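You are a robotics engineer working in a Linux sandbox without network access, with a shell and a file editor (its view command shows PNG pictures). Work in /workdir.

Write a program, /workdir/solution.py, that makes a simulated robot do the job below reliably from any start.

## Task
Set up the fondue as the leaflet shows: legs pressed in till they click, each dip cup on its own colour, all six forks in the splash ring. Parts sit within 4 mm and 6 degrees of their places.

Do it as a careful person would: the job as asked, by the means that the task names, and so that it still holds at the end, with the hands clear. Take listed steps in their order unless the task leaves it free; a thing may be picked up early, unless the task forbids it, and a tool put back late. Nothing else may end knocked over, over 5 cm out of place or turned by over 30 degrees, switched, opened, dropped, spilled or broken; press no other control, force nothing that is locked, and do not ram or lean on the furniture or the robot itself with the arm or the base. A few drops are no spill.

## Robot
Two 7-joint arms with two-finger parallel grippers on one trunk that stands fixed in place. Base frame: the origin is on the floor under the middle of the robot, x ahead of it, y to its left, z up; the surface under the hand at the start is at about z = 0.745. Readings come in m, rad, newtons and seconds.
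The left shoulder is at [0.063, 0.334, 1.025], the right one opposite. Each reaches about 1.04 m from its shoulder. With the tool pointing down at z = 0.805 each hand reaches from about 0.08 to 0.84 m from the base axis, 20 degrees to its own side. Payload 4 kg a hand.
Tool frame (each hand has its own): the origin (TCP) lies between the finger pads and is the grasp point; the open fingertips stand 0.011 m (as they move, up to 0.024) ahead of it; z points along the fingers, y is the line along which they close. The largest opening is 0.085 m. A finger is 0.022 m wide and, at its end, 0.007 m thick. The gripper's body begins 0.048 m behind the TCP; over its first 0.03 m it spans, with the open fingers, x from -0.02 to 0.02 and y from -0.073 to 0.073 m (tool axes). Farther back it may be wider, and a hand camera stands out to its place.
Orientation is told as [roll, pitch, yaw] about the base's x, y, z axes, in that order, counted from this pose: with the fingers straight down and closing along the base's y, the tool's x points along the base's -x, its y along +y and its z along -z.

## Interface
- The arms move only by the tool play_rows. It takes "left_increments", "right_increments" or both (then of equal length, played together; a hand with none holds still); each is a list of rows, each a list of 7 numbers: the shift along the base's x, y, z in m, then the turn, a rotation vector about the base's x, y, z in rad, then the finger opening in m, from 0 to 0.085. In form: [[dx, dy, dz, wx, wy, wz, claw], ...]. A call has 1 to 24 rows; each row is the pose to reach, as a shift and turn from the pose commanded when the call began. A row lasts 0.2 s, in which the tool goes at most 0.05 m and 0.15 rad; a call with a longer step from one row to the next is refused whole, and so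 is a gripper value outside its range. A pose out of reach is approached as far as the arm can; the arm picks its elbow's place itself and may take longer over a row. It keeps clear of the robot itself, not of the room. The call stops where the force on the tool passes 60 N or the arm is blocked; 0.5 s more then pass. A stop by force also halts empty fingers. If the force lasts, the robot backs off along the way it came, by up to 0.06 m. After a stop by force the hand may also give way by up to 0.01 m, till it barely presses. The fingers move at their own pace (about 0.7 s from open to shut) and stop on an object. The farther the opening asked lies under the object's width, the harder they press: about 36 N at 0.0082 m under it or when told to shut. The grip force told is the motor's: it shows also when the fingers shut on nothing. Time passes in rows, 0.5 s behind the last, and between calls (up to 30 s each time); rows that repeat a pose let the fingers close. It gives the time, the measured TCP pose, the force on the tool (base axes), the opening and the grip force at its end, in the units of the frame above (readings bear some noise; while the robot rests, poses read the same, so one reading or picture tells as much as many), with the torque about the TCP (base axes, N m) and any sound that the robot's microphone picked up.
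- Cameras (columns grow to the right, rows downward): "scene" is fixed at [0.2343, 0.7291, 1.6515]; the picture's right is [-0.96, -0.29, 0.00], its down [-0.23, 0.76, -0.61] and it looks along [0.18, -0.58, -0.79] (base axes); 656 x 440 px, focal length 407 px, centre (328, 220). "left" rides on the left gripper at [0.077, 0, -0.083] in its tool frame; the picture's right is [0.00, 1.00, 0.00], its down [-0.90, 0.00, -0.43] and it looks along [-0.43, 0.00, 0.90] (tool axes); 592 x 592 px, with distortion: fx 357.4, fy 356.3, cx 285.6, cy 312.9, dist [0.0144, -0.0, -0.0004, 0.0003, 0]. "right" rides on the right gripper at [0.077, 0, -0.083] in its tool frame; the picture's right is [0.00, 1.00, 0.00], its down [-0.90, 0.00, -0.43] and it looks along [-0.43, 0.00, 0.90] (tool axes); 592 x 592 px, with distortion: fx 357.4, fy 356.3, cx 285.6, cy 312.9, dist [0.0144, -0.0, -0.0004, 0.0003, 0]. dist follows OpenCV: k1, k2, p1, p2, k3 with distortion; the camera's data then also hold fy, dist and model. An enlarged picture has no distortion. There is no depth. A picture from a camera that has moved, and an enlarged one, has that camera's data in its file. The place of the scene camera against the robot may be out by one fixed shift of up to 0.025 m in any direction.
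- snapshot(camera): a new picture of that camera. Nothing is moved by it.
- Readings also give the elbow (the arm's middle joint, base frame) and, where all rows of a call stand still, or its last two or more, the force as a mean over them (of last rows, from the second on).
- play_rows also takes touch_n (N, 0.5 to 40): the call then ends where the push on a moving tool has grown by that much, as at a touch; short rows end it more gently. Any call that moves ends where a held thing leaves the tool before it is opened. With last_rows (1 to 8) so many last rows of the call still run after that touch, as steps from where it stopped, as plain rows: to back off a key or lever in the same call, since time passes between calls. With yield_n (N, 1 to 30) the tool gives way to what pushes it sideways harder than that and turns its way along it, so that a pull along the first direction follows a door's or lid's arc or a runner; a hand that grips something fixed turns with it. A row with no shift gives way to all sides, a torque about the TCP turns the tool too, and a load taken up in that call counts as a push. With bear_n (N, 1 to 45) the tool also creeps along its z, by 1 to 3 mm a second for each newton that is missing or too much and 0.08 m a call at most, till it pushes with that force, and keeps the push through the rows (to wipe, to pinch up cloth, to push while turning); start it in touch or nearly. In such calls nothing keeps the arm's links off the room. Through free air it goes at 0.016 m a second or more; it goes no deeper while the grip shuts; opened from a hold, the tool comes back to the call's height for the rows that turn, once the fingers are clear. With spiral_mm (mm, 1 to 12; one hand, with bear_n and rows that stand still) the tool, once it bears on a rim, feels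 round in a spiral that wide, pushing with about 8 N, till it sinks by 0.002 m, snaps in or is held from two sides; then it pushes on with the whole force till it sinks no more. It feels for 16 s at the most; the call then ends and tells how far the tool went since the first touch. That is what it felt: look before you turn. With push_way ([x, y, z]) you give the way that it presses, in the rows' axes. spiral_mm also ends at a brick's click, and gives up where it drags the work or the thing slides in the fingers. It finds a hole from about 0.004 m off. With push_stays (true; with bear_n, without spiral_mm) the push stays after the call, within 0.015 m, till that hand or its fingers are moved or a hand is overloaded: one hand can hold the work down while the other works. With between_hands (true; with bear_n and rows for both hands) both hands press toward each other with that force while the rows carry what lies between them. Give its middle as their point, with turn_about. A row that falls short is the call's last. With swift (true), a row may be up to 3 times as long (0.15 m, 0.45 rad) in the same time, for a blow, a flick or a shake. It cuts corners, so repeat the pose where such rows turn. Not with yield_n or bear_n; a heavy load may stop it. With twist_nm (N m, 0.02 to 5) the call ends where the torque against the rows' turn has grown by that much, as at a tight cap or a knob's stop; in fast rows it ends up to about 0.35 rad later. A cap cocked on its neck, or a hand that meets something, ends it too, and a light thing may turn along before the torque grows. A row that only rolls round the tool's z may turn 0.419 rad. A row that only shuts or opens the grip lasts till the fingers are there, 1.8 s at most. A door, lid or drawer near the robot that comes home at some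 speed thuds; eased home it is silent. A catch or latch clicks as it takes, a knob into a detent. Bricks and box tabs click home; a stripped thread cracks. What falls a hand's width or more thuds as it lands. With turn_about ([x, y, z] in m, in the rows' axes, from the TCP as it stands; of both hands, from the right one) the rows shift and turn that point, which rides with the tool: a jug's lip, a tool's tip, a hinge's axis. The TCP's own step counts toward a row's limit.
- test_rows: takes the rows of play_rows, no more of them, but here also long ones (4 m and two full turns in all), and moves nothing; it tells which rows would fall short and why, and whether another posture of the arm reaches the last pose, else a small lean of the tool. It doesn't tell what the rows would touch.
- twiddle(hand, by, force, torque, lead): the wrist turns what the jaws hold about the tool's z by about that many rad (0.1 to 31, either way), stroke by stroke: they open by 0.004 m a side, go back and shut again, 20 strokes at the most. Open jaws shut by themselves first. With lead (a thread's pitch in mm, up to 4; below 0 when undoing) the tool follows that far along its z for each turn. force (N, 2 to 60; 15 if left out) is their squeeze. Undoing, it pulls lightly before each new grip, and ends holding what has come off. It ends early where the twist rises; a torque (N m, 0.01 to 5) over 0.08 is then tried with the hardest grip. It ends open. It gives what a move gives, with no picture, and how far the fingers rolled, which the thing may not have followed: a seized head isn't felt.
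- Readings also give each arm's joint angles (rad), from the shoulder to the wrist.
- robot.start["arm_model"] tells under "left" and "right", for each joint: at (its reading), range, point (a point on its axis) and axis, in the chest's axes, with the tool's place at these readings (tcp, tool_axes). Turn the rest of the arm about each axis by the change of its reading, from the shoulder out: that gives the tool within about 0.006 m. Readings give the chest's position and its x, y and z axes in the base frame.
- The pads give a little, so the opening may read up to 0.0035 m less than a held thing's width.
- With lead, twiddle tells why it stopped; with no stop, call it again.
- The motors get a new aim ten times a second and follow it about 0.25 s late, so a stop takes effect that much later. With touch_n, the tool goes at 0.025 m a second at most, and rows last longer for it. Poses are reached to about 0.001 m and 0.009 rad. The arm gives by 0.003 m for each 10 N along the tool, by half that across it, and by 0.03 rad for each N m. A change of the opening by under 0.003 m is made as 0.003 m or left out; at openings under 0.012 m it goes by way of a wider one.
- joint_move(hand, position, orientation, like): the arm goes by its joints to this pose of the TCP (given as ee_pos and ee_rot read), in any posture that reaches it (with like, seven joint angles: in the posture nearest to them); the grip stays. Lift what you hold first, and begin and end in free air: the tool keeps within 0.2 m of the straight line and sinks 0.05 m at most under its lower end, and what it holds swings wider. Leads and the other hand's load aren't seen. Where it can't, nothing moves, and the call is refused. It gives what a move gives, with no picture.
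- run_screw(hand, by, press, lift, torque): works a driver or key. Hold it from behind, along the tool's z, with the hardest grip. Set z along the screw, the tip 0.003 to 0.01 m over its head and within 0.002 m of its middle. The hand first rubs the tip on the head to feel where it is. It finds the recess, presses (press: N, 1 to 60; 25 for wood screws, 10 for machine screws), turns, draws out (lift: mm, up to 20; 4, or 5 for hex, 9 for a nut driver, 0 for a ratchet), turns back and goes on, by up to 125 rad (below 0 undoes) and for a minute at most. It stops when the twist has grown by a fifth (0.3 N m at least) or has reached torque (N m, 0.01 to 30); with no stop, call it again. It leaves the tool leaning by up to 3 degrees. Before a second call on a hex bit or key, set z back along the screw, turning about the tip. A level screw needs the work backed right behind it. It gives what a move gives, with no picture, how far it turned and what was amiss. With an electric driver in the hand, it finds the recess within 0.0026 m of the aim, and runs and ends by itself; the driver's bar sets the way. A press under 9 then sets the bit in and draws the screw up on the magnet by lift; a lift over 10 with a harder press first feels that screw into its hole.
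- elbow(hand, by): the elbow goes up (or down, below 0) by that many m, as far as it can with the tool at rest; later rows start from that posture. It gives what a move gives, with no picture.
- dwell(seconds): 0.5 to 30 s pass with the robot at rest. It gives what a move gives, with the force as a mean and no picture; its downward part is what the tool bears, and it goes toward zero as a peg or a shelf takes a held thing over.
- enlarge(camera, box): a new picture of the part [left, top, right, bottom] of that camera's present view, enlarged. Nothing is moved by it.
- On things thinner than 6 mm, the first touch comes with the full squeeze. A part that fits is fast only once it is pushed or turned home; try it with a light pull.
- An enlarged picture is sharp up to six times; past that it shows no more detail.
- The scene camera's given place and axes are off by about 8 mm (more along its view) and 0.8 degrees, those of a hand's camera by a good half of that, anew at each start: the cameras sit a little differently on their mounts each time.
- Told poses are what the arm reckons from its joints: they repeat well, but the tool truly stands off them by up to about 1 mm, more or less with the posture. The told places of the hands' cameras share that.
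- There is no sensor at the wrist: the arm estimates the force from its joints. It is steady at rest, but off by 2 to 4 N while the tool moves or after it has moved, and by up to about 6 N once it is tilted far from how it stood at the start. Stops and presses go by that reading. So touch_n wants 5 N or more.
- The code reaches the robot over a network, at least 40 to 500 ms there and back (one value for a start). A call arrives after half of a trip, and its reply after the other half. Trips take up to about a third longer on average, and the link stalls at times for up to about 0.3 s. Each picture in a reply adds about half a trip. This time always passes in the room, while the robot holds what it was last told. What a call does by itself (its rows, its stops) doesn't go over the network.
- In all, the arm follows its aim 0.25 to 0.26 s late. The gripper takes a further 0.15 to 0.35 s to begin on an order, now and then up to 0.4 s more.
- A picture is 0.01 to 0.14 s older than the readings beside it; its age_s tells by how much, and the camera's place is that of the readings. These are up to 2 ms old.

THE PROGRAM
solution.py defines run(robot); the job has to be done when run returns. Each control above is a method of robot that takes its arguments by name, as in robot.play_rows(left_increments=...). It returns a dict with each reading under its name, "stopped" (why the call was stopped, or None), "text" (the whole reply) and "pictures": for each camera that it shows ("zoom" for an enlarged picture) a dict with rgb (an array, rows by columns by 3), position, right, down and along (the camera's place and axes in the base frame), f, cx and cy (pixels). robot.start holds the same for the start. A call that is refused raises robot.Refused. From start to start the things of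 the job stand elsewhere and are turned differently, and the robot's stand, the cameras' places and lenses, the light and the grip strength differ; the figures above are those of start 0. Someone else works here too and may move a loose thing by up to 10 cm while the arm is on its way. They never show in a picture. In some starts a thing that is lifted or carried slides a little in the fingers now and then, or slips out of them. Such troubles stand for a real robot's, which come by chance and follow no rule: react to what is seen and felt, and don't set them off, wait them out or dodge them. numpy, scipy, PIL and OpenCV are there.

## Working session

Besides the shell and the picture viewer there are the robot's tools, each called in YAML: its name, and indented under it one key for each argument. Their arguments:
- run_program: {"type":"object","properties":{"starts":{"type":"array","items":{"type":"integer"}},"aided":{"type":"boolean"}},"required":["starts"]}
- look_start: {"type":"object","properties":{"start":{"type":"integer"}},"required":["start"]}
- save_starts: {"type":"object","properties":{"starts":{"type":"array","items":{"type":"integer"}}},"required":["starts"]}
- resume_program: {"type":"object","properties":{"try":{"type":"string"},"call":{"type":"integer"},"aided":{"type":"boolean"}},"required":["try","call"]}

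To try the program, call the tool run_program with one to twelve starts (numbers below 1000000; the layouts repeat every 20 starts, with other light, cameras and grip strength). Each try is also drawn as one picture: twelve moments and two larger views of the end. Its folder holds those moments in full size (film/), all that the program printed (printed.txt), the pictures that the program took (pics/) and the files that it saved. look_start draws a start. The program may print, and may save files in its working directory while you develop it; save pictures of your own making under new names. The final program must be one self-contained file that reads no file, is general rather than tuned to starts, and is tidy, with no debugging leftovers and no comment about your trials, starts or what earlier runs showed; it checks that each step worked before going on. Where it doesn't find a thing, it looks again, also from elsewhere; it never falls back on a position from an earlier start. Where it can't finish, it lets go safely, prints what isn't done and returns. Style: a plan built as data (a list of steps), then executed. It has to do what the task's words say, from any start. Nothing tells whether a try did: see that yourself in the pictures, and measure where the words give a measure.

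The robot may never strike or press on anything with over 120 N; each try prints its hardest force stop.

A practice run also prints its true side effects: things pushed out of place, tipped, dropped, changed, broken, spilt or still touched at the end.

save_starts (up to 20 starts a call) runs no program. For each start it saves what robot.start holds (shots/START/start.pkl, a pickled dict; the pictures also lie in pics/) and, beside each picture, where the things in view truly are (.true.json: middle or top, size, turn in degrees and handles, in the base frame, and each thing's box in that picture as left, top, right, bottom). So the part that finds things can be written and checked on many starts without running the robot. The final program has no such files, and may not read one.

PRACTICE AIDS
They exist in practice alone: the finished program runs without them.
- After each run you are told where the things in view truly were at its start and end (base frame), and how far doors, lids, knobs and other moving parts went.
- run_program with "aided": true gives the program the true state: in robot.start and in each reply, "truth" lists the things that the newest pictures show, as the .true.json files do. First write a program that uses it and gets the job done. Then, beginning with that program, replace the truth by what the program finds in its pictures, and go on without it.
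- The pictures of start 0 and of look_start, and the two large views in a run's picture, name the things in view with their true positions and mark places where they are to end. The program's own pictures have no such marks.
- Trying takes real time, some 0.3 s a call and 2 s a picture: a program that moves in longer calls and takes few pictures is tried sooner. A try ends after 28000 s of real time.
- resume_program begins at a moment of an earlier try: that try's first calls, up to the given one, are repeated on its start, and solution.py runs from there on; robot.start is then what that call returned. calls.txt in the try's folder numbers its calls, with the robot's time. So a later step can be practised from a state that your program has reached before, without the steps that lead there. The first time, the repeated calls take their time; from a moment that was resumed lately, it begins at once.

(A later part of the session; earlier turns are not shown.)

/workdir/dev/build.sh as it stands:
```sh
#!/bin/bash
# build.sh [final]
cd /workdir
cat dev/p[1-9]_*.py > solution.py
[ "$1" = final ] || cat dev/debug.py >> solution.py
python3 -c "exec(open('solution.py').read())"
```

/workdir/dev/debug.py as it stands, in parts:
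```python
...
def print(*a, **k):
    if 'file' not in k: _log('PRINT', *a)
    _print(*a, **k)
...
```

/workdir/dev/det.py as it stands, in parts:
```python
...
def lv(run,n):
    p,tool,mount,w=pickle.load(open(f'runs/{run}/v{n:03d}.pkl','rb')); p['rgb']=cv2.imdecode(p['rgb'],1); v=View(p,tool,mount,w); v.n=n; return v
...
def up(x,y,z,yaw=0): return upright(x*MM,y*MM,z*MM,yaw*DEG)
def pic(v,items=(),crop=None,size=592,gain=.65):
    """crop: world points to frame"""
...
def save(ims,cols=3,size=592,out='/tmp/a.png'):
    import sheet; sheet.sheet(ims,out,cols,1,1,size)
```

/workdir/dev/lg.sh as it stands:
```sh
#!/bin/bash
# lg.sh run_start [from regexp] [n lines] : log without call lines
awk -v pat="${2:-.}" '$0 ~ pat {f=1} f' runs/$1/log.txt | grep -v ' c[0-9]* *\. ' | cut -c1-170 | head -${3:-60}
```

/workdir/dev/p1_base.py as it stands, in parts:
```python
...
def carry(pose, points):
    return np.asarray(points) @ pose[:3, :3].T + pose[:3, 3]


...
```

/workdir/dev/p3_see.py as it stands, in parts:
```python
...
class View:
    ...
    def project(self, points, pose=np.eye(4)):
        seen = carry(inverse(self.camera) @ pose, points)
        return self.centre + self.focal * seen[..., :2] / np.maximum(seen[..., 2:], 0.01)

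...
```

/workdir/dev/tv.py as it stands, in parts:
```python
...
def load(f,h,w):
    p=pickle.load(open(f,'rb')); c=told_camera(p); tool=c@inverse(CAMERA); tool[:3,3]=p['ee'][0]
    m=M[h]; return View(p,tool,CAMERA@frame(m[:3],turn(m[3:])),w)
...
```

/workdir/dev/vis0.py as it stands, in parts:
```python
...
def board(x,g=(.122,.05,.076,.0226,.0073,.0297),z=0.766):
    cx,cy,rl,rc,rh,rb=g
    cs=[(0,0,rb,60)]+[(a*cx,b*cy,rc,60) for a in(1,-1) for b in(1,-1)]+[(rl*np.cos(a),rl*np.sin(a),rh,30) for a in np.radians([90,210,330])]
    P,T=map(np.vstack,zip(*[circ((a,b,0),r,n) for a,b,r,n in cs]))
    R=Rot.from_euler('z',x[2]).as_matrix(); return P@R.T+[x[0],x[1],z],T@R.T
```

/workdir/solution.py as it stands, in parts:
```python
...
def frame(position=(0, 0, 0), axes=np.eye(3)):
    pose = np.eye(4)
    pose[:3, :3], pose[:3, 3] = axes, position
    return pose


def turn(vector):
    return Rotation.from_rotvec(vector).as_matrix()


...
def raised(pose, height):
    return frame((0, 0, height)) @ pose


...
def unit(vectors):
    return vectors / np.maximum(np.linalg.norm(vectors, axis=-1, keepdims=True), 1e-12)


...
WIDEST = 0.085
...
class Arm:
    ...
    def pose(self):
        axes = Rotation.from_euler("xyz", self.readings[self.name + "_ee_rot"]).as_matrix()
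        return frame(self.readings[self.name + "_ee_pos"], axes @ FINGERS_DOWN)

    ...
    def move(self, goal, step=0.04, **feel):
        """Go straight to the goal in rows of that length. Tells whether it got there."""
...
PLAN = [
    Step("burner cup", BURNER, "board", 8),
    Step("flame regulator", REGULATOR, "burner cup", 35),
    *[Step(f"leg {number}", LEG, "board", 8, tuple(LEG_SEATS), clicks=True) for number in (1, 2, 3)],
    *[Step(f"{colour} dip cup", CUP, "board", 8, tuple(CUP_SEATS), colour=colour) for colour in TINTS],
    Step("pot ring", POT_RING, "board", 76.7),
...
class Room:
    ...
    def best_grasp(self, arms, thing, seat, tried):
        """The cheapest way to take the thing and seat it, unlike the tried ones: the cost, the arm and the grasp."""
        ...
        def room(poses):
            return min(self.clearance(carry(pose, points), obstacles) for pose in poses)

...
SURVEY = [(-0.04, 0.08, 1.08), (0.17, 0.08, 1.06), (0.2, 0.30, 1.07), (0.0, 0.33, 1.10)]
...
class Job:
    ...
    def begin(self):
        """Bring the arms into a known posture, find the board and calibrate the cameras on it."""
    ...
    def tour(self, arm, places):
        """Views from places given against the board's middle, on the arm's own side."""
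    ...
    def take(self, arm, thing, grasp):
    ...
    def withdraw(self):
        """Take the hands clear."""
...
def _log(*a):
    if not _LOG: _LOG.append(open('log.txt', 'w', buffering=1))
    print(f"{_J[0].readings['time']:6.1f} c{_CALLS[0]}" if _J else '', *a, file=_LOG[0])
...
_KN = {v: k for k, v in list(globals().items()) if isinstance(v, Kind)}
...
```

View /workdir/runs/013_start0/film.png

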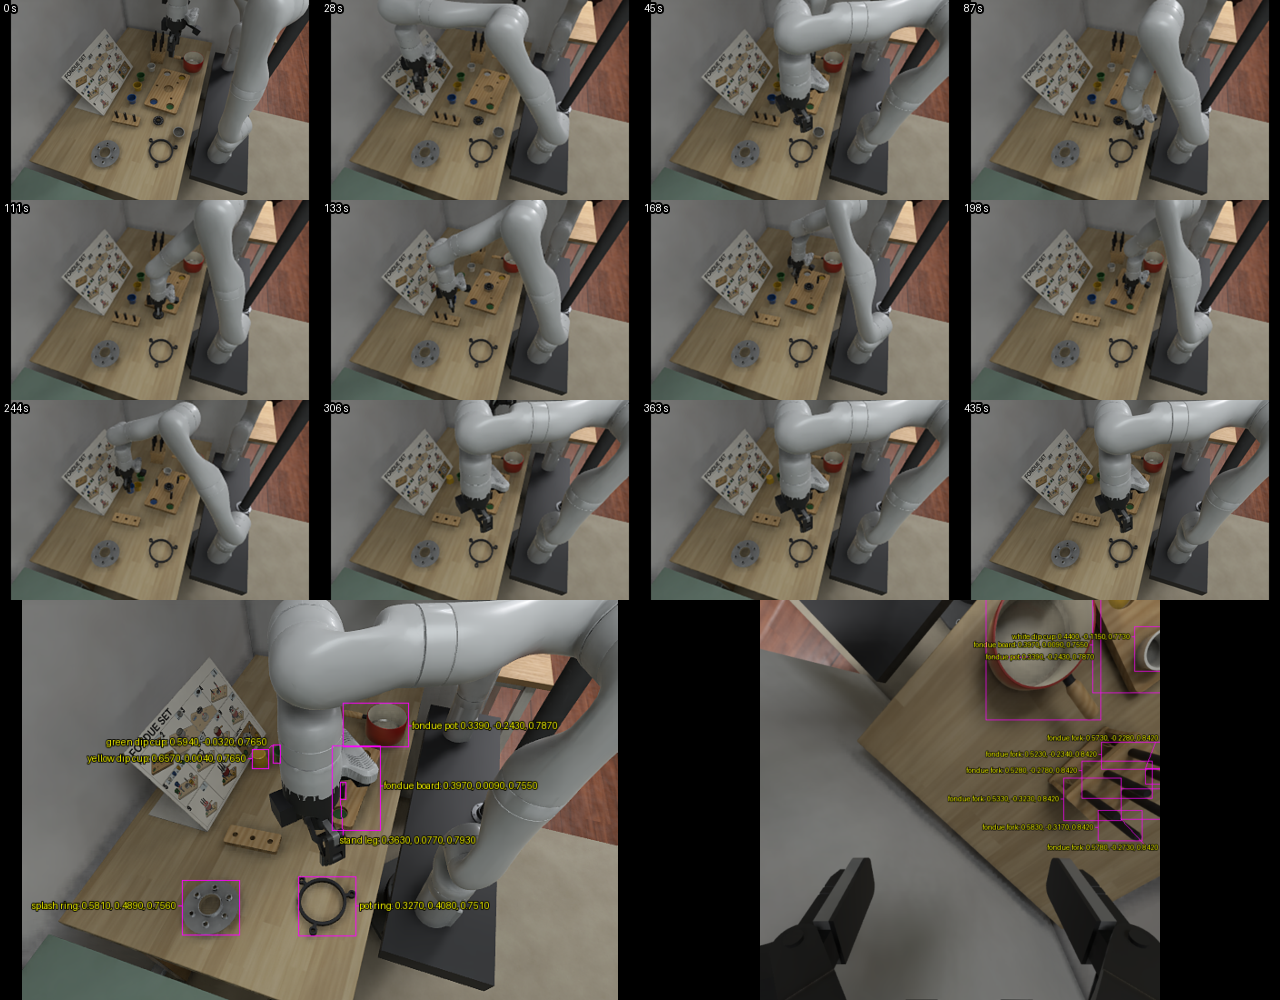

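```bash
cd /workdir && grep STOCK runs/013_start0/log.txt | cut -c1-200; cat > /tmp/t.py <<'EOF'
import sys; sys.path.insert(0,'dev')
exec(open('dev/det.py').read())
ims=[]
for n in range(55,63):
    v=lv('013_start0',n); p=up(657,4,745)
    u=v.project(p[:3,3])
    if 0<u[0]<592 and 0<u[1]<592: ims.append(pic(v,[],crop=carry(p,[(x,y,z) for x in(-.05,.05) for y in(-.05,.05) for z in (0,.04)]),size=300))
save(ims,4,300)
EOF
python3 /tmp/t.py
```

```text
  53.9 c31 STOCK 18.9s 8 25 BUR(266,283) POT(327,395) CUPy(584,52) CUPw(558,-135) FOR(574,-228) CUPb(579,154) FOR(584,-317) LEG(561,284) LEG(511,281) FOR(534,-323) FOR(579,-272) CUPg(594,-31) FOR(524,
 291.2 c185 STOCK 1.4s 55 62 POT(327,395) FOR(574,-227) FOR(584,-317) FOR(534,-323) FOR(579,-273) CUPg(594,-30) FOR(524,-233) FOR(529,-278) POT(299,-242) SPL(582,490)
 319.4 c202 STOCK 1.4s 63 70 POT(327,396) FOR(573,-228) FOR(584,-317) FOR(534,-323) FOR(579,-272) CUPg(593,-32) FOR(524,-233) FOR(529,-278) POT(299,-243) SPL(582,489)
 346.9 c219 STOCK 1.2s 71 78 POT(327,395) FOR(573,-227) FOR(584,-317) FOR(535,-323) FOR(578,-273) CUPg(593,-31) FOR(523,-233) FOR(529,-278) POT(300,-243) SPL(582,489)
 373.1 c236 STOCK 1.7s 79 86 POT(327,395) FOR(573,-228) FOR(584,-317) FOR(535,-322) FOR(579,-272) CUPg(594,-31) FOR(524,-234) FOR(529,-278) POT(299,-242) SPL(582,489)
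 402.3 c253 STOCK 1.6s 87 94 POT(327,395) FOR(574,-228) FOR(584,-317) FOR(534,-323) FOR(579,-273) CUPg(594,-31) FOR(524,-234) FOR(529,-278) POT(299,-243) SPL(582,489)
 428.2 c270 STOCK 1.7s 95 102 POT(327,395) FOR(573,-227) FOR(584,-317) FOR(534,-322) FOR(579,-272) CUPg(593,-31) FOR(524,-233) FOR(530,-278) POT(299,-242) SPL(582,490)
```

View /tmp/a.png

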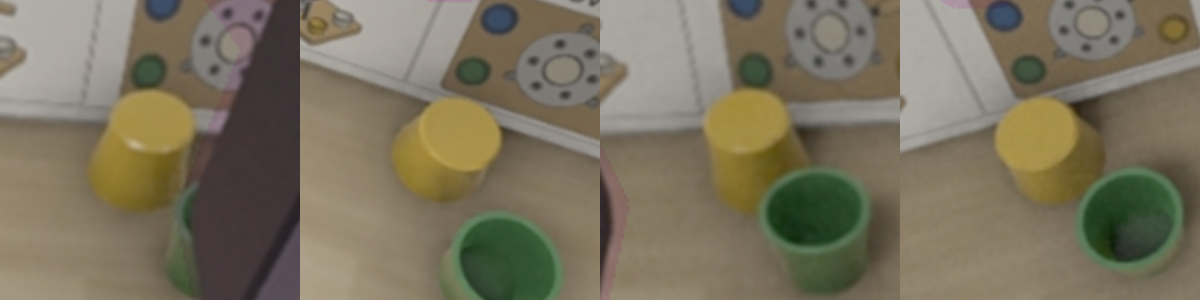

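```bash
cd /workdir && cat > /tmp/t.py <<'EOF'
import glob,re
for f in sorted(glob.glob('runs/*/log.txt')):
    step='';L=open(f).read().split('\n');out=[];n=0
    for i,l in enumerate(L):
        m=re.search(r'STEP (.*?) \d+\.\ds',l)
        if m: step=m.group(1); n+=1
        m=re.search(r' load .*slid \[(.*?)\] turned deg \[(.*?)\]',l)
        if m:
            s=[float(x) for x in m.group(1).split()];t=[float(x) for x in m.group(2).split()]
            if max(map(abs,s))>2.6 or max(map(abs,t))>3: out.append(f'   {step}: slid {s} {t}')
        if 'left the tool' in l or 'not in the fingers' in l and not any('left the tool' in x for x in L[i-3:i]):
            g=[x for x in L[max(0,i-6):i+1] if ' . ' in x]
            out.append(f'   {step}: OUT '+' | '.join(re.sub(r' F .*? w','',re.sub(r' q3.*','',x)).replace('      . ','').replace("{'touch_n': 7}",'T').strip() for x in g[-4:]))
    print(f,n); print('\n'.join(out)) if out else 0
EOF
python3 /tmp/t.py | cut -c1-260
```

```text
runs/006_start0/log.txt 0
runs/007_start0/log.txt 0
runs/008_start1/log.txt 0
runs/008_start12/log.txt 0
runs/008_start3/log.txt 0
runs/008_start9/log.txt 0
runs/009_start3/log.txt 2
   burner cup: slid [-1.8, -0.4, 3.2] [0.2, -0.4, 0.0]
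runs/010_start0/log.txt 15
   fork 1: slid [-1.4, 0.1, 2.2] [0.3, -3.8, -0.0]
   fork 1: slid [2.6, -0.1, -1.7] [-0.2, -4.5, 0.0]
   fork 1: slid [1.4, 0.0, -1.0] [0.3, -3.8, -0.0]
   fork 1: slid [1.2, -0.1, -0.7] [-0.1, -3.6, 0.0]
runs/010_start1/log.txt 19
   flame regulator: OUT 123.8 c53play_ l T [376.  392.  780.2] 47.5 | 127.2 c54play_ l  [376.  392.1 780.6] 28.1 | 129.4 c55play_ l  [375.8 392.  841.2] 21.6 | 131.0 c56play_ l  [375.9 392.1 841.8] 0.0
   flame regulator: slid [0.7, -0.2, 5.7] [0.3, 1.1, -2.2]
runs/010_start3/log.txt 17
   fork 2: slid [2.7, -0.1, -2.6] [0.1, -2.9, -0.0]
   fork 2: slid [3.0, -0.3, 13.0] [0.0, -7.7, -0.0]
runs/010_start9/log.txt 18
runs/012_start0/log.txt 11
   flame regulator: OUT 102.2 c49joint l  [391.3 237.1 866.7] 47.9 | 104.4 c50play_ l  [390.5 236.6 829.7] 47.9 | 105.2 c52play_ l T [391.1 237.6 780.2] 47.5 | 108.0 c53play_ l  [391.1 237.5 780.3] 0.0
runs/012_start12/log.txt 10
   flame regulator: OUT 104.6 c49joint l  [507.1 342.8 866.7] 48.5 | 106.8 c50play_ l  [507.1 343.2 829.9] 48.5 | 107.6 c52play_ l T [507.1 343.7 780.5] 48.0 | 110.5 c53play_ l  [507.1 343.7 780.6] 0.0
runs/012_start2/log.txt 6
runs/012_start4/log.txt 9
runs/012_start5/log.txt 9
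runs/012_start6/log.txt 9
   white dip cup: slid [-0.1, 0.6, -0.1] [-3.6, 0.2, 0.0]
runs/012_start7/log.txt 11
runs/012_start8/log.txt 10
runs/013_start0/log.txt 8
   leg 2: slid [-1.4, -0.0, 5.9] [0.0, -1.5, 0.0]
   yellow dip cup: OUT 261.7 c163play_ l  [583.3  52.  790.6] 52.1 | 263.4 c164play_ l  [583.   52.3 850.4] 52.1 | 264.8 c165play_ l  [583.   52.4 910.7] 45.6 | 265.8 c166joint l  [583.   52.3 910.6] 0.0
runs/013_start12/log.txt 18
runs/013_start2/log.txt 19
   fork 4: OUT 605.2 c300joint r  [ 554.  -253.1  991.4] 34.0 | 609.8 c302play_ r T [ 554.1 -254.6  925.4] 34.0 | 614.9 c303play_ r  [ 554.1 -254.5  925.4] 13.7 | 617.0 c304play_ r  [ 553.5 -254.5  998.4] 0.0
runs/013_start4/log.txt 19
runs/013_start5/log.txt 19
   leg 1: slid [-1.0, 1.0, 3.0] [-0.0, 0.2, -0.0]
runs/013_start6/log.txt 19
   burner cup: OUT 88.2 c38play_ l  [361.7 406.5 782.3] 58.1 | 89.9 c39play_ l  [362.1 406.6 842.8] 58.1 | 91.3 c40play_ l  [362.1 406.6 882.2] 58.1 | 92.1 c41joint l  [372.1 382.  882.8] 31.9
   blue dip cup: slid [4.6, 0.1, -6.6] [-0.7, 3.7, -0.0]
   blue dip cup: slid [-4.7, 1.2, 4.4] [-3.0, -5.5, 0.1]
runs/013_start7/log.txt 22
   fork 6: slid [4.1, -0.1, -0.2] [-0.6, -0.1, 0.0]
runs/013_start8/log.txt 20
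   yellow dip cup: slid [1.9, 0.2, -3.7] [-1.9, 2.1, -0.0]
   fork 5: OUT 561.0 c327play_ r  [ 542.9 -191.1  992.1] 34.0 | 561.8 c329play_ r T [ 542.9 -189.9  923.9] 34.0 | 565.4 c330play_ r  [ 543.1 -190.2  924.3] 13.6 | 566.8 c331play_ r  [ 543.1 -190.8 1017. ] 0.0
```

```bash
cd /workdir && grep -B14 -m1 'pot: the arm' runs/013_start4/log.txt | cut -c1-260; grep -A200 -m1 'pot: the arm' runs/013_start4/log.txt | grep -v ' c[0-9]* *\. ' | head -24 | cut -c1-170; echo; grep -B9 -m1 'ring: the part does' runs/013_start2/log.txt | cut -c1-150; echo;  grep -B3 -m1 'pot: the part does' runs/013_start5/log.txt | cut -c1-150; dev/lg.sh 013_start8 'STEP fork 6' 40 | grep -e FORK -e PRINT -e SPL | head -14
```

```text
 349.1 c190      . joint l  [506.8  69.7 911.2] F [-0.4, 0.1, -0.3] w 9.2 q3 0.003 q7 1.593 
 353.1 c191      . play_ l  [506.7  70.1 885.8] F [-1.2, -0.4, -0.8] w 9.2 q3 -0.002 q7 1.592 
 354.1 c192    load 0.75 0.75 slid [ 0.4 -0.5 -1. ] turned deg [0.2 0.1 0. ] foot [ 0.4 -0.5 -0.8] [57]
 354.1 c192    host  [459.4  99.3 745. ] yaw -86.1 tilt 0.0 
 354.1 c193      . play_ l  [506.7  70.3 867.8] F [-1.0, 0.4, -0.8] w 9.2 q3 -0.003 q7 1.59 
 355.7 c194      . play_ l {'touch_n': 7} [506.7  70.5 847.2] F [0.1, -0.1, 0.6] w 9.2 q3 -0.009 q7 1.587 ["stopped in row 10 (left hand): the force on the tool changed by as much as was asked; the commanded pose now lies on the row's line, as far along as t"]
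 358.6 c194    let go at [459.1  98.8 822.1] yaw -85.9 tilt 0.2 level 77.1
 358.6 c195      . play_ l  [506.7  70.5 847.2] F [0.3, -0.4, 0.4] w 28.5 q3 -0.009 q7 1.587 
 359.9 c196      . play_ l  [506.4  70.4 897.9] F [-0.3, -0.6, 1.7] w 28.5 q3 -0.017 q7 1.581 
 361.2 c197    inspect POT_RING  True 0.78 0.77 off [-0.2 -0.4  0.2] dyaw 0.1 tilt 0.1 [58]
 361.2 c197 STEP pot 0.1s [ 370.3 -296.4  745. ] yaw -78.0 tilt 0.0 [0 0] left lean -0
 361.2 c198      . play_ l  [506.3  70.7 896.9] F [0.5, 0.4, 0.9] w 24.4 q3 -0.017 q7 1.581 
 363.3 c199    REFUSED joint_move it found no way there; nothing moved
 363.3 c200      . play_ l  [ 331.3 -239.6  894.3] F [-0.1, -1.1, 0.1] w 24.4 q3 -0.096 q7 1.237 ['left hand out of reach, approached as far as the arm can: row 10 (row 10: the arm would meet the other arm; short by 0.009 m and 0.0 rad)']
 366.3 c200 PRINT pot: the arm was stopped on its way
 366.3 c200 PRINT pot: the arm was stopped on its way
 396.1 c219      review POT  False 0.69 0.80 off [0. 0. 0.] dyaw 0.0 tilt 0.0 
 396.1 c219      review BURNER  None  off [-0.5  0.1 -0. ]  tilt 0.6 
 396.1 c219      review REGULATOR  None  off [0.3 0.4 0.1] dyaw 0.7 tilt 0.5 
 396.1 c219      review CUP white True 0.96 0.97 off [-0.2  0.9  0.1]  tilt 0.3 
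 396.1 c219      review CUP blue True 0.98 0.99 off [0.2 0.5 0. ]  tilt 0.2 
 396.1 c219      review CUP yellow True 0.98 0.98 off [-0.1  0.6  0. ]  tilt 0.4 
 396.1 c219      review CUP green True 0.97 0.97 off [-0.3 -0.2 -0.2]  tilt 0.5 
 396.1 c219      review POT_RING  True 0.87 0.87 off [-0.6 -0.5  0.3] dyaw 0.1 tilt 0.4 
 396.1 c219 STOCK 2.1s 59 66 FOR(515,-271) FOR(519,-181) FOR(565,-273) FOR(567,-182) FOR(517,-226) FOR(567,-228) SPL(580,478)
 396.1 c219 PRINT pot: the part was not found
 429.5 c236      review BURNER  None  off [-0.5  0.1 -0. ]  tilt 0.6 
 429.5 c236      review REGULATOR  None  off [0.3 0.4 0.1] dyaw 0.7 tilt 0.5 
 429.5 c236      review CUP white True 0.96 0.96 off [-0.2  0.8  0.1]  tilt 0.4 
 429.5 c236      review CUP blue True 0.98 0.98 off [ 0.1  0.6 -0.1]  tilt 0.2 
 429.5 c236      review CUP yellow True 0.99 0.98 off [-0.1  0.5  0.2]  tilt 0.3 
 429.5 c236      review CUP green True 0.98 0.99 off [-0.3 -0.1 -0.1]  tilt 0.2 
 429.5 c236      review POT_RING  True 0.79 0.82 off [-0.5 -0.4  0. ] dyaw 0.2 tilt 0.3 
 429.5 c236 STOCK 2.5s 67 74 FOR(515,-271) FOR(519,-181) FOR(565,-273) FOR(569,-183) FOR(517,-226) FOR(567,-228) SPL(580,478)
 429.5 c236 PRINT pot: the part was not found
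 462.7 c253      review BURNER  None  off [-0.5  0.1 -0. ]  tilt 0.6 
 462.7 c253      review REGULATOR  None  off [0.3 0.4 0.1] dyaw 0.7 tilt 0.5 
 462.7 c253      review CUP white True 0.97 0.98 off [-0.2  0.8  0.1]  tilt 0.0 
 462.7 c253      review CUP blue True 0.96 0.96 off [-0.1  0.6  0.1]  tilt 0.1 

 387.6 c194      . play_ l  [525.5  58.1 885.5] F [-0.1, 0.4, -0.6] w 8.9 q3 0.019 q7 1.655 
 388.7 c195    load 0.54 0.74 slid [-0.4  0.6  1.7] turned deg [ 1.5  0.2 -0.5] foot [0.1 0.4 3.2] [58]
 388.7 c195    host  [480.1  90.  745. ] yaw -89.5 tilt 0.0 
 388.7 c196      . play_ l  [526.2  56.5 870.4] F [0.6, 0.5, -0.5] w 8.9 q3 0.016 q7 1.655 
 390.8 c197      . play_ l {'touch_n': 7} [526.7  56.8 849.6] F [0.3, 0.2, -0.2] w 8.9 q3 0.01 q7 1.653 ["stopped in row 10 (left hand): the force on 
 393.9 c197    let go at [480.2  89.4 821.3] yaw 30.8 tilt 0.2 level 76.3
 393.9 c198      . play_ l  [526.7  56.8 849.6] F [0.7, 0.1, -0.4] w 28.8 q3 0.01 q7 1.653 
 395.4 c199      . play_ l  [526.3  57.4 900.1] F [1.3, 0.2, 0.1] w 28.8 q3 0.002 q7 1.648 
 396.9 c200    inspect POT_RING  False 0.85 0.86 off [ 0.1 -0.6 -0.4] dyaw 0.3 tilt 0.2 [59]
 396.9 c200 PRINT pot ring: the part does not sit right

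 393.9 c234      . play_ l  [343.5 180.6 902.7] F [1.7, 0.4, 0.3] w 25.0 q3 -0.026 q7 1.66 
 395.4 c235      . play_ l  [343.2 180.7 975. ] F [1.6, -0.4, 0.1] w 25.0 q3 -0.038 q7 1.67 
 396.9 c236    inspect POT  False 0.57 0.78 off [ 0.2  0.2 -1.2] dyaw -0.2 tilt 0.4 [70]
 396.9 c236 PRINT pot: the part does not sit right
 633.8 c370    locate FORK sure 0.87 d [-0.3  0.1 -0. ] dyaw -0.0 [ 493.3 -194.1  757.4] yaw 0.0 tilt 0.4 [104]
 658.8 c383    inspect FORK  True 0.88 0.90 off [-0.7 -0.1 -0.8]  tilt 0.1 [107]
 687.7 c401      review SPLASH_RING  False 0.67 0.69 off [ 0.4 -0.6 -0.2] dyaw -2.7 tilt 0.2 
 687.7 c401      review FORK  True 0.66 0.83 off [-1.2  0.  -1.1]  tilt 0.7 
 687.7 c401      review FORK  True 0.52 0.71 off [-1.2  0.9 -0.6]  tilt 0.1 
 687.7 c401      review FORK  True 0.54 0.88 off [-1.2  0.5 -1. ]  tilt 0.3 
 687.7 c401      review FORK  False 0.67 0.00 off [-0.2  0.3 -2. ]  tilt 0.6 
 687.7 c401 PRINT fork 4: it has left its seat
 687.7 c401      review FORK  True 0.66 0.73 off [-0.9  0.2 -1.2]  tilt 0.7 
 687.7 c401      review FORK  True 0.81 0.87 off [-1.3  0.7  0. ]  tilt 0.3 
 687.7 c401 PRINT fork 4: the part was not found
 714.4 c418      review SPLASH_RING  True 0.58 0.59 off [-0.3  0.2 -0.3] dyaw -4.3 tilt 0.5 
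 714.4 c418      review FORK  True 0.68 0.72 off [-0.8 -0.3 -1.3]  tilt 0.2 
 714.4 c418      review FORK  True 0.66 0.74 off [-0.7 -0.6 -1.6]  tilt 0.2 
```

```bash
cd /workdir
cat > dev/drops.py <<'EOF'

# ================================================================ development: drop parts and look
def _scenario(robot):
    job = Job(robot); job.begin()
    rng = np.random.default_rng(int(abs(robot.start['left_ee_pos'][0]) * 1e6))
    names = ['burner cup', 'leg 1', 'white dip cup', 'fork 1', 'blue dip cup', 'leg 2', 'yellow dip cup', 'fork 2', 'green dip cup', 'flame regulator']
    for i, name in enumerate(names):
        step = next(s for s in PLAN if s.name == name)
        try:
            options = []
            for thing in job.room.loose:
                if thing.sort == step.sort:
                    options.append((*job.room.best_grasp(job.arms, thing, thing.pose, []), thing))
            cost, arm, grasp, thing = min(options, key=lambda o: o[0])
            job.take(arm, thing, grasp)
            arm.move(raised(arm.aim, rng.uniform(0, .05)))
            way = unit(job.room.board.pose[:3, 3] - arm.aim[:3, 3]) * (1, 1, 0) + rng.normal(0, .4, 3) * (1, 1, 0)
            tilt = turn(rng.normal(0, .15, 3))
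            arm.move(frame(arm.aim[:3, 3] + way * rng.uniform(0, .04), tilt @ arm.aim[:3, :3]))
            arm.opening = min(WIDEST, arm.width + .015); job.load = None
            arm.move(frame(arm.aim[:3, 3] + way * .07, arm.aim[:3, :3]), rng.uniform(.008, .02))
            arm.move(raised(arm.aim, .04))
            _log('DROPPED', name)
        except Failed as e:
            _log('FAILED', name, e); job.load = None
        if i in (3, 9):
            views = job.tour(job.arms[0], SURVEY) + job.tour(job.arms[1], SURVEY)
            _log('SURVEY', views[0].n, views[-1].n)
            _pk.dump((job.room.board.pose, job.room.leaflet, job.room.holders, [(_KN[t.kind], t.pose, t.colour) for t in job.room.loose], [v.n for v in views]), open(f'state{i}.pkl', 'wb'))
    job.withdraw()
_run = _scenario
EOF
dev/build.sh && cat dev/drops.py >> solution.py && rm -rf runs/010_* runs/012_* && df -h /workdir | tail -1
```

```text
/dev/vda        252G  2.3G   79G   3% /
```

run_program:
  starts: [1,3,9,10,11,13]

```text
start 1: the program ran to its end; ended at 366 s after 184 calls; force stops 0; side effects: none; picture: runs/014_start1/film.png
truly, at the start (base frame, m): fondue board middle [0.378, 0.148, 0.755], turned -92.0 degrees; burner cup middle [0.25, 0.394, 0.762], turned -174.0 degrees; flame regulator middle [0.376, 0.392, 0.756], turned -8.0 degrees; pot ring middle [0.355, 0.604, 0.751], turned 110.0 degrees; fondue pot middle [0.354, -0.185, 0.787], turned -108.0 degrees; splash ring middle [0.597, 0.547, 0.756], turned -2.0 degrees; fondue fork middle [0.492, -0.146, 0.842], turned -88.0 degrees; fondue fork middle [0.493, -0.191, 0.842], turned -88.0 degrees; fondue fork middle [0.495, -0.236, 0.842], turned -88.0 degrees; fondue fork middle [0.542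, -0.145, 0.842], turned -88.0 degrees; fondue fork middle [0.543, -0.189, 0.842], turned -88.0 degrees; fondue fork middle [0.545, -0.234, 0.842], turned -88.0 degrees; green dip cup middle [0.617, 0.167, 0.765], turned 35.0 degrees; yellow dip cup middle [0.638, 0.074, 0.765], turned 0.0 degrees; blue dip cup middle [0.474, 0.4, 0.765], turned 82.0 degrees; white dip cup middle [0.541, 0.046, 0.765], turned -77.0 degrees
truly, at the end (base frame, m): fondue board middle [0.378, 0.148, 0.755], turned -92.0 degrees; burner cup middle [0.272, 0.399, 0.762], turned 180.0 degrees; flame regulator middle [0.387, 0.367, 0.756], turned -15.0 degrees; pot ring middle [0.355, 0.604, 0.751], turned 110.0 degrees; fondue pot middle [0.354, -0.185, 0.787], turned -108.0 degrees; splash ring middle [0.597, 0.547, 0.756], turned -2.0 degrees; fondue fork middle [0.492, -0.146, 0.842], turned -88.0 degrees; fondue fork middle [0.493, -0.191, 0.842], turned -88.0 degrees; fondue fork middle [0.344, -0.152, 0.805], turned -174.0 degrees; fondue fork middle [0.542, -0.145, 0.842], turned -88.0 degrees; fondue fork middle [0.543, -0.19, 0.842], turned -88.0 degrees; fondue fork middle [0.581, -0.234, 0.752], turned -6.0 degrees; green dip cup middle [0.608, 0.137, 0.769], turned 49.0 degrees; yellow dip cup middle [0.602, 0.073, 0.765], turned -6.0 degrees; blue dip cup middle [0.513, 0.352, 0.769], turned 56.0 degrees; white dip cup middle [0.531, 0.076, 0.765], turned -76.0 degrees

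start 3: the program ran to its end; ended at 349 s after 183 calls; force stops 0; side effects: none; picture: runs/014_start3/film.png
truly, at the start (base frame, m): fondue board middle [0.444, 0.078, 0.755], turned -87.0 degrees; burner cup middle [0.323, 0.3, 0.762], turned -92.0 degrees; flame regulator middle [0.418, 0.319, 0.756], turned -163.0 degrees; pot ring middle [0.362, 0.532, 0.751], turned -176.0 degrees; fondue pot middle [0.394, -0.297, 0.787], turned -117.0 degrees; splash ring middle [0.549, 0.448, 0.756], turned 0.0 degrees; fondue fork middle [0.544, -0.183, 0.842], turned -93.0 degrees; fondue fork middle [0.541, -0.228, 0.842], turned -93.0 degrees; fondue fork middle [0.539, -0.273, 0.842], turned -93.0 degrees; fondue fork middle [0.594, -0.186, 0.842], turned -93.0 degrees; fondue fork middle [0.591, -0.231, 0.842], turned -93.0 degrees; fondue fork middle [0.589, -0.276, 0.842], turned -93.0 degrees; green dip cup middle [0.639, 0.025, 0.765], turned 48.0 degrees; yellow dip cup middle [0.654, -0.08, 0.765], turned -59.0 degrees; blue dip cup middle [0.631, 0.184, 0.765], turned -33.0 degrees; white dip cup middle [0.686, -0.257, 0.765], turned -173.0 degrees
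truly, at the end (base frame, m): fondue board middle [0.444, 0.078, 0.755], turned -87.0 degrees; burner cup middle [0.339, 0.3, 0.762], turned -72.0 degrees; flame regulator middle [0.38, 0.277, 0.77], turned -133.0 degrees; pot ring middle [0.362, 0.532, 0.751], turned -176.0 degrees; fondue pot middle [0.394, -0.297, 0.787], turned -117.0 degrees; splash ring middle [0.549, 0.448, 0.756], turned 0.0 degrees; fondue fork middle [0.544, -0.183, 0.842], turned -93.0 degrees; fondue fork middle [0.541, -0.228, 0.842], turned -92.0 degrees; fondue fork middle [0.511, -0.279, 0.754], turned -34.0 degrees; fondue fork middle [0.594, -0.186, 0.842], turned -93.0 degrees; fondue fork middle [0.591, -0.231, 0.842], turned -94.0 degrees; fondue fork middle [0.832, -0.288, 0.752], turned -88.0 degrees; green dip cup middle [0.589, 0.092, 0.769], turned 16.0 degrees; yellow dip cup middle [0.639, -0.07, 0.765], turned -73.0 degrees; blue dip cup middle [0.586, 0.154, 0.765], turned -23.0 degrees; white dip cup middle [0.672, -0.286, 0.765], turned 168.0 degrees

start 9: the program ran to its end; ended at 379 s after 185 calls; force stops 0; side effects: none; picture: runs/014_start9/film.png
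truly, at the start (base frame, m): fondue board middle [0.385, 0.073, 0.755], turned 90.0 degrees; burner cup middle [0.333, 0.352, 0.762], turned -39.0 degrees; flame regulator middle [0.481, 0.294, 0.756], turned -101.0 degrees; pot ring middle [0.383, 0.534, 0.751], turned -79.0 degrees; fondue pot middle [0.416, -0.276, 0.787], turned -96.0 degrees; splash ring middle [0.58, 0.456, 0.756], turned -62.0 degrees; fondue fork middle [0.534, -0.182, 0.842], turned -79.0 degrees; fondue fork middle [0.542, -0.226, 0.842], turned -79.0 degrees; fondue fork middle [0.551, -0.27, 0.842], turned -79.0 degrees; fondue fork middle [0.583, -0.173, 0.842], turned -79.0 degrees; fondue fork middle [0.592, -0.217, 0.842], turned -79.0 degrees; fondue fork middle [0.6, -0.261, 0.842], turned -79.0 degrees; green dip cup middle [0.548, 0.03, 0.765], turned -45.0 degrees; yellow dip cup middle [0.649, -0.009, 0.765], turned 3.0 degrees; blue dip cup middle [0.687, -0.111, 0.765], turned 129.0 degrees; white dip cup middle [0.716, -0.208, 0.765], turned 54.0 degrees
truly, at the end (base frame, m): fondue board middle [0.385, 0.073, 0.755], turned 90.0 degrees; burner cup middle [0.315, 0.361, 0.774], turned -9.0 degrees; flame regulator middle [0.44, 0.266, 0.756], turned -81.0 degrees; pot ring middle [0.383, 0.534, 0.751], turned -79.0 degrees; fondue pot middle [0.416, -0.276, 0.787], turned -96.0 degrees; splash ring middle [0.58, 0.456, 0.756], turned -62.0 degrees; fondue fork middle [0.534, -0.182, 0.842], turned -79.0 degrees; fondue fork middle [0.542, -0.226, 0.842], turned -79.0 degrees; fondue fork middle [0.452, -0.305, 0.794], turned 121.0 degrees; fondue fork middle [0.583, -0.173, 0.842], turned -79.0 degrees; fondue fork middle [0.592, -0.217, 0.842], turned -79.0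 degrees; fondue fork middle [0.53, -0.297, 0.759], turned 43.0 degrees; green dip cup middle [0.566, -0.029, 0.769], turned -60.0 degrees; yellow dip cup middle [0.646, 0.03, 0.769], turned -32.0 degrees; blue dip cup middle [0.662, -0.108, 0.765], turned 124.0 degrees; white dip cup middle [0.708, -0.248, 0.769], turned 17.0 degrees

start 10: the program ran to its end; ended at 345 s after 185 calls; force stops 0; side effects: none; picture: runs/014_start10/film.png
truly, at the start (base frame, m): fondue board middle [0.518, -0.027, 0.755], turned -90.0 degrees; burner cup middle [0.393, 0.2, 0.762], turned -18.0 degrees; flame regulator middle [0.722, 0.308, 0.756], turned -175.0 degrees; pot ring middle [0.53, 0.408, 0.751], turned 173.0 degrees; fondue pot middle [0.461, -0.358, 0.787], turned -105.0 degrees; splash ring middle [0.721, 0.433, 0.756], turned 7.0 degrees; fondue fork middle [0.59, -0.25, 0.842], turned -90.0 degrees; fondue fork middle [0.59, -0.295, 0.842], turned -90.0 degrees; fondue fork middle [0.59, -0.34, 0.842], turned -90.0 degrees; fondue fork middle [0.64, -0.25, 0.842], turned -90.0 degrees; fondue fork middle [0.64, -0.295, 0.842], turned -90.0 degrees; fondue fork middle [0.64, -0.34, 0.842], turned -90.0 degrees; green dip cup middle [0.748, -0.271, 0.765], turned -169.0 degrees; yellow dip cup middle [0.677, 0.036, 0.765], turned -105.0 degrees; blue dip cup middle [0.362, 0.066, 0.765], turned 7.0 degrees; white dip cup middle [0.713, -0.057, 0.765], turned 151.0 degrees
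truly, at the end (base frame, m): fondue board middle [0.518, -0.027, 0.755], turned -90.0 degrees; burner cup middle [0.354, 0.236, 0.762], turned 120.0 degrees; flame regulator middle [0.706, 0.32, 0.756], turned 180.0 degrees; pot ring middle [0.53, 0.408, 0.751], turned 173.0 degrees; fondue pot middle [0.461, -0.358, 0.787], turned -105.0 degrees; splash ring middle [0.721, 0.433, 0.756], turned 7.0 degrees; fondue fork middle [0.473, -0.243, 0.752], turned 80.0 degrees; fondue fork middle [0.59, -0.295, 0.842], turned -90.0 degrees; fondue fork middle [0.59, -0.34, 0.842], turned -90.0 degrees; fondue fork middle [0.793, -0.165, 0.752], turned -178.0 degrees; fondue fork middle [0.64, -0.295, 0.842], turned -90.0 degrees; fondue fork middle [0.64, -0.34, 0.842], turned -90.0 degrees; green dip cup middle [0.744, -0.256, 0.765], turned -164.0 degrees; yellow dip cup middle [0.778, 0.113, 0.769], turned 177.0 degrees; blue dip cup middle [0.389, 0.026, 0.765], turned 55.0 degrees; white dip cup middle [0.754, -0.019, 0.769], turned -60.0 degrees

start 11: the program ran to its end; ended at 405 s after 184 calls; force stops 0; side effects: none; picture: runs/014_start11/film.png
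truly, at the start (base frame, m): fondue board middle [0.47, 0.036, 0.755], turned -91.0 degrees; burner cup middle [0.538, 0.363, 0.762], turned 12.0 degrees; flame regulator middle [0.449, 0.265, 0.756], turned -95.0 degrees; pot ring middle [0.39, 0.397, 0.751], turned -96.0 degrees; fondue pot middle [0.432, -0.319, 0.787], turned -90.0 degrees; splash ring middle [0.632, 0.484, 0.756], turned -177.0 degrees; fondue fork middle [0.574, -0.236, 0.842], turned -79.0 degrees; fondue fork middle [0.583, -0.28, 0.842], turned -79.0 degrees; fondue fork middle [0.592, -0.324, 0.842], turned -79.0 degrees; fondue fork middle [0.623, -0.226, 0.842], turned -79.0 degrees; fondue fork middle [0.632, -0.27, 0.842], turned -79.0 degrees; fondue fork middle [0.641, -0.314, 0.842], turned -79.0 degrees; green dip cup middle [0.615, -0.012, 0.765], turned -90.0 degrees; yellow dip cup middle [0.661, 0.131, 0.765], turned 160.0 degrees; blue dip cup middle [0.703, 0.341, 0.765], turned -53.0 degrees; white dip cup middle [0.67, -0.102, 0.765], turned -121.0 degrees
truly, at the end (base frame, m): fondue board middle [0.47, 0.036, 0.755], turned -91.0 degrees; burner cup middle [0.532, 0.34, 0.762], turned 22.0 degrees; flame regulator middle [0.428, 0.26, 0.755], turned 151.0 degrees; pot ring middle [0.39, 0.397, 0.751], turned -96.0 degrees; fondue pot middle [0.432, -0.319, 0.787], turned -90.0 degrees; splash ring middle [0.632, 0.484, 0.756], turned -177.0 degrees; fondue fork middle [0.574, -0.236, 0.842], turned -79.0 degrees; fondue fork middle [0.583, -0.28, 0.842], turned -79.0 degrees; fondue fork middle [0.583, -0.265, 0.844], turned 116.0 degrees; fondue fork middle [0.623, -0.226, 0.842], turned -79.0 degrees; fondue fork middle [0.632, -0.27, 0.842], turned -79.0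 degrees; fondue fork middle [0.519, 0.1, 0.773], turned 25.0 degrees; green dip cup middle [0.608, -0.013, 0.769], turned -92.0 degrees; yellow dip cup middle [0.705, 0.207, 0.769], turned 6.0 degrees; blue dip cup middle [0.701, 0.296, 0.769], turned -50.0 degrees; white dip cup middle [0.603, -0.089, 0.765], turned -106.0 degrees

start 13: the program ran to its end; ended at 315 s after 170 calls; force stops 0; side effects: none; picture: runs/014_start13/film.png
truly, at the start (base frame, m): fondue board middle [0.407, -0.055, 0.755], turned -85.0 degrees; burner cup middle [0.288, 0.213, 0.762], turned -112.0 degrees; flame regulator middle [0.389, 0.167, 0.756], turned 102.0 degrees; pot ring middle [0.334, 0.388, 0.751], turned 112.0 degrees; fondue pot middle [0.332, -0.335, 0.787], turned 8.0 degrees; splash ring middle [0.555, 0.388, 0.756], turned 145.0 degrees; fondue fork middle [0.492, -0.28, 0.842], turned -90.0 degrees; fondue fork middle [0.492, -0.325, 0.842], turned -90.0 degrees; fondue fork middle [0.492, -0.37, 0.842], turned -90.0 degrees; fondue fork middle [0.542, -0.28, 0.842], turned -90.0 degrees; fondue fork middle [0.542, -0.325, 0.842], turned -90.0 degrees; fondue fork middle [0.542, -0.37, 0.842], turned -90.0 degrees; green dip cup middle [0.584, -0.203, 0.765], turned 5.0 degrees; yellow dip cup middle [0.586, -0.06, 0.765], turned -71.0 degrees; blue dip cup middle [0.717, 0.212, 0.765], turned 31.0 degrees; white dip cup middle [0.62, -0.303, 0.765], turned -19.0 degrees
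truly, at the end (base frame, m): fondue board middle [0.407, -0.055, 0.755], turned -85.0 degrees; burner cup middle [0.273, 0.189, 0.762], turned -107.0 degrees; flame regulator middle [0.398, 0.135, 0.756], turned 104.0 degrees; pot ring middle [0.334, 0.388, 0.751], turned 112.0 degrees; fondue pot middle [0.332, -0.335, 0.787], turned 8.0 degrees; splash ring middle [0.555, 0.388, 0.756], turned 145.0 degrees; fondue fork middle [0.455, -0.26, 0.752], turned -51.0 degrees; fondue fork middle [0.492, -0.325, 0.842], turned -90.0 degrees; fondue fork middle [0.492, -0.37, 0.842], turned -90.0 degrees; fondue fork middle [0.542, -0.28, 0.842], turned -90.0 degrees; fondue fork middle [0.542, -0.325, 0.842], turned -90.0 degrees; fondue fork middle [0.542, -0.37, 0.842], turned -90.0 degrees; green dip cup middle [0.607, -0.208, 0.765], turned -18.0 degrees; yellow dip cup middle [0.54, -0.04, 0.765], turned -74.0 degrees; blue dip cup middle [0.671, 0.188, 0.765], turned 36.0 degrees; white dip cup middle [0.621, -0.328, 0.765], turned -1.0 degrees
```

```bash
cd /workdir && grep -h -e SURVEY -e FAILED runs/014_*/log.txt | cut -c1-100 | tr '\n' ';'; cat > /tmp/t.py <<'EOF'
import sys; sys.path.insert(0,'dev')
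exec(open('dev/det.py').read())
ims=[]
for s in (1,3,9,10,11,13):
    ns=pickle.load(open(f'runs/014_start{s}/state9.pkl','rb'))[4]
    for n in (ns[6],ns[7]): ims.append(pic(lv(f'014_start{s}',n),size=400))
save(ims,4,400)
EOF
python3 /tmp/t.py
```

```text
 209.0 c97 SURVEY 30 37; 364.0 c183 SURVEY 44 51; 187.6 c96 SURVEY 30 37; 342.4 c184 SURVEY 44 51; 227.5 c96 SURVEY 30 37; 401.9 c183 SURVEY 44 51; 133.5 c61 FAILED white dip cup the fingers did not close on the part; 135.6 c62 FAILED fork 1 the arm was stopped on its way; 171.1 c82 SURVEY 29 36; 313.0 c169 SURVEY 43 50; 200.1 c96 SURVEY 30 37; 347.1 c182 SURVEY 44 51; 208.7 c96 SURVEY 30 37; 376.1 c184 SURVEY 44 51;
```

View /tmp/a.png

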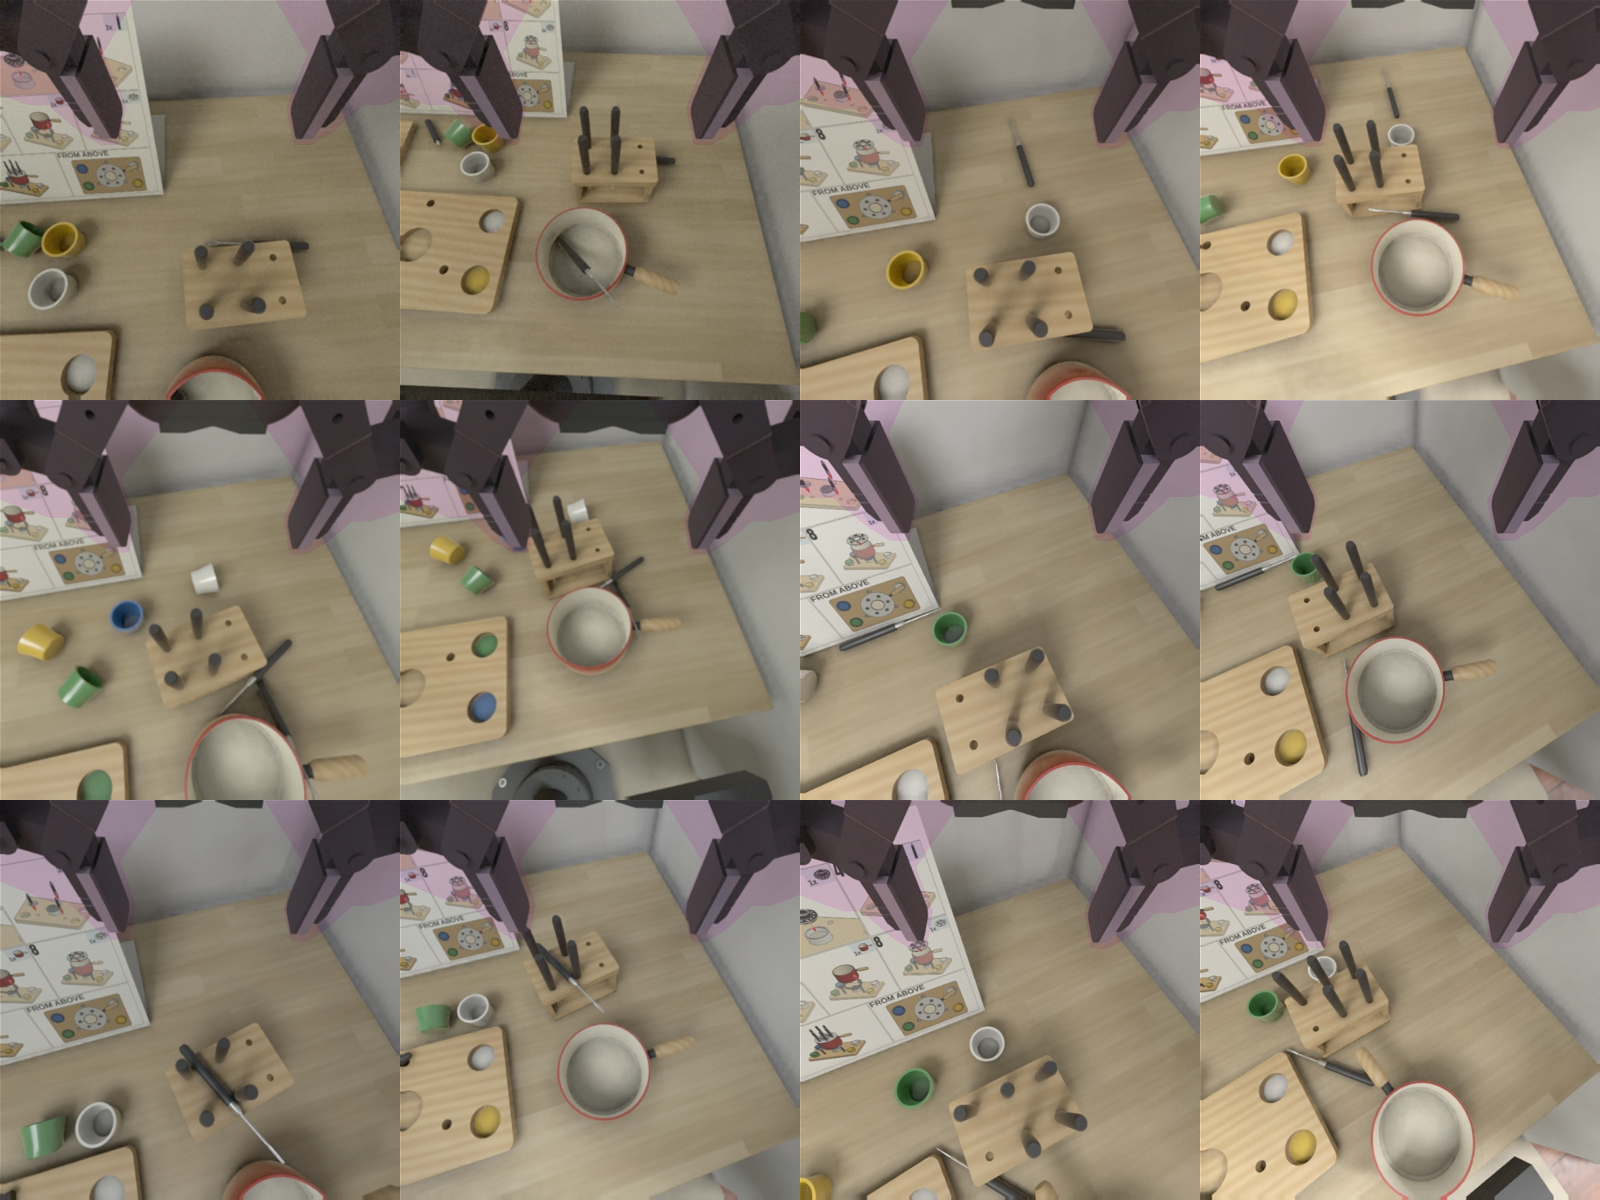

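```bash
cd /workdir && cat > /tmp/t.py <<'EOF'
import sys; sys.path.insert(0,'dev')
exec(open('dev/det.py').read())
ims=[]
for s in (1,3,9,10,11,13):
    ns=pickle.load(open(f'runs/014_start{s}/state9.pkl','rb'))[4]
    for n in (ns[1],ns[3]): ims.append(pic(lv(f'014_start{s}',n),size=400))
save(ims,4,400)
EOF
python3 /tmp/t.py
```

```text
(no output)
```

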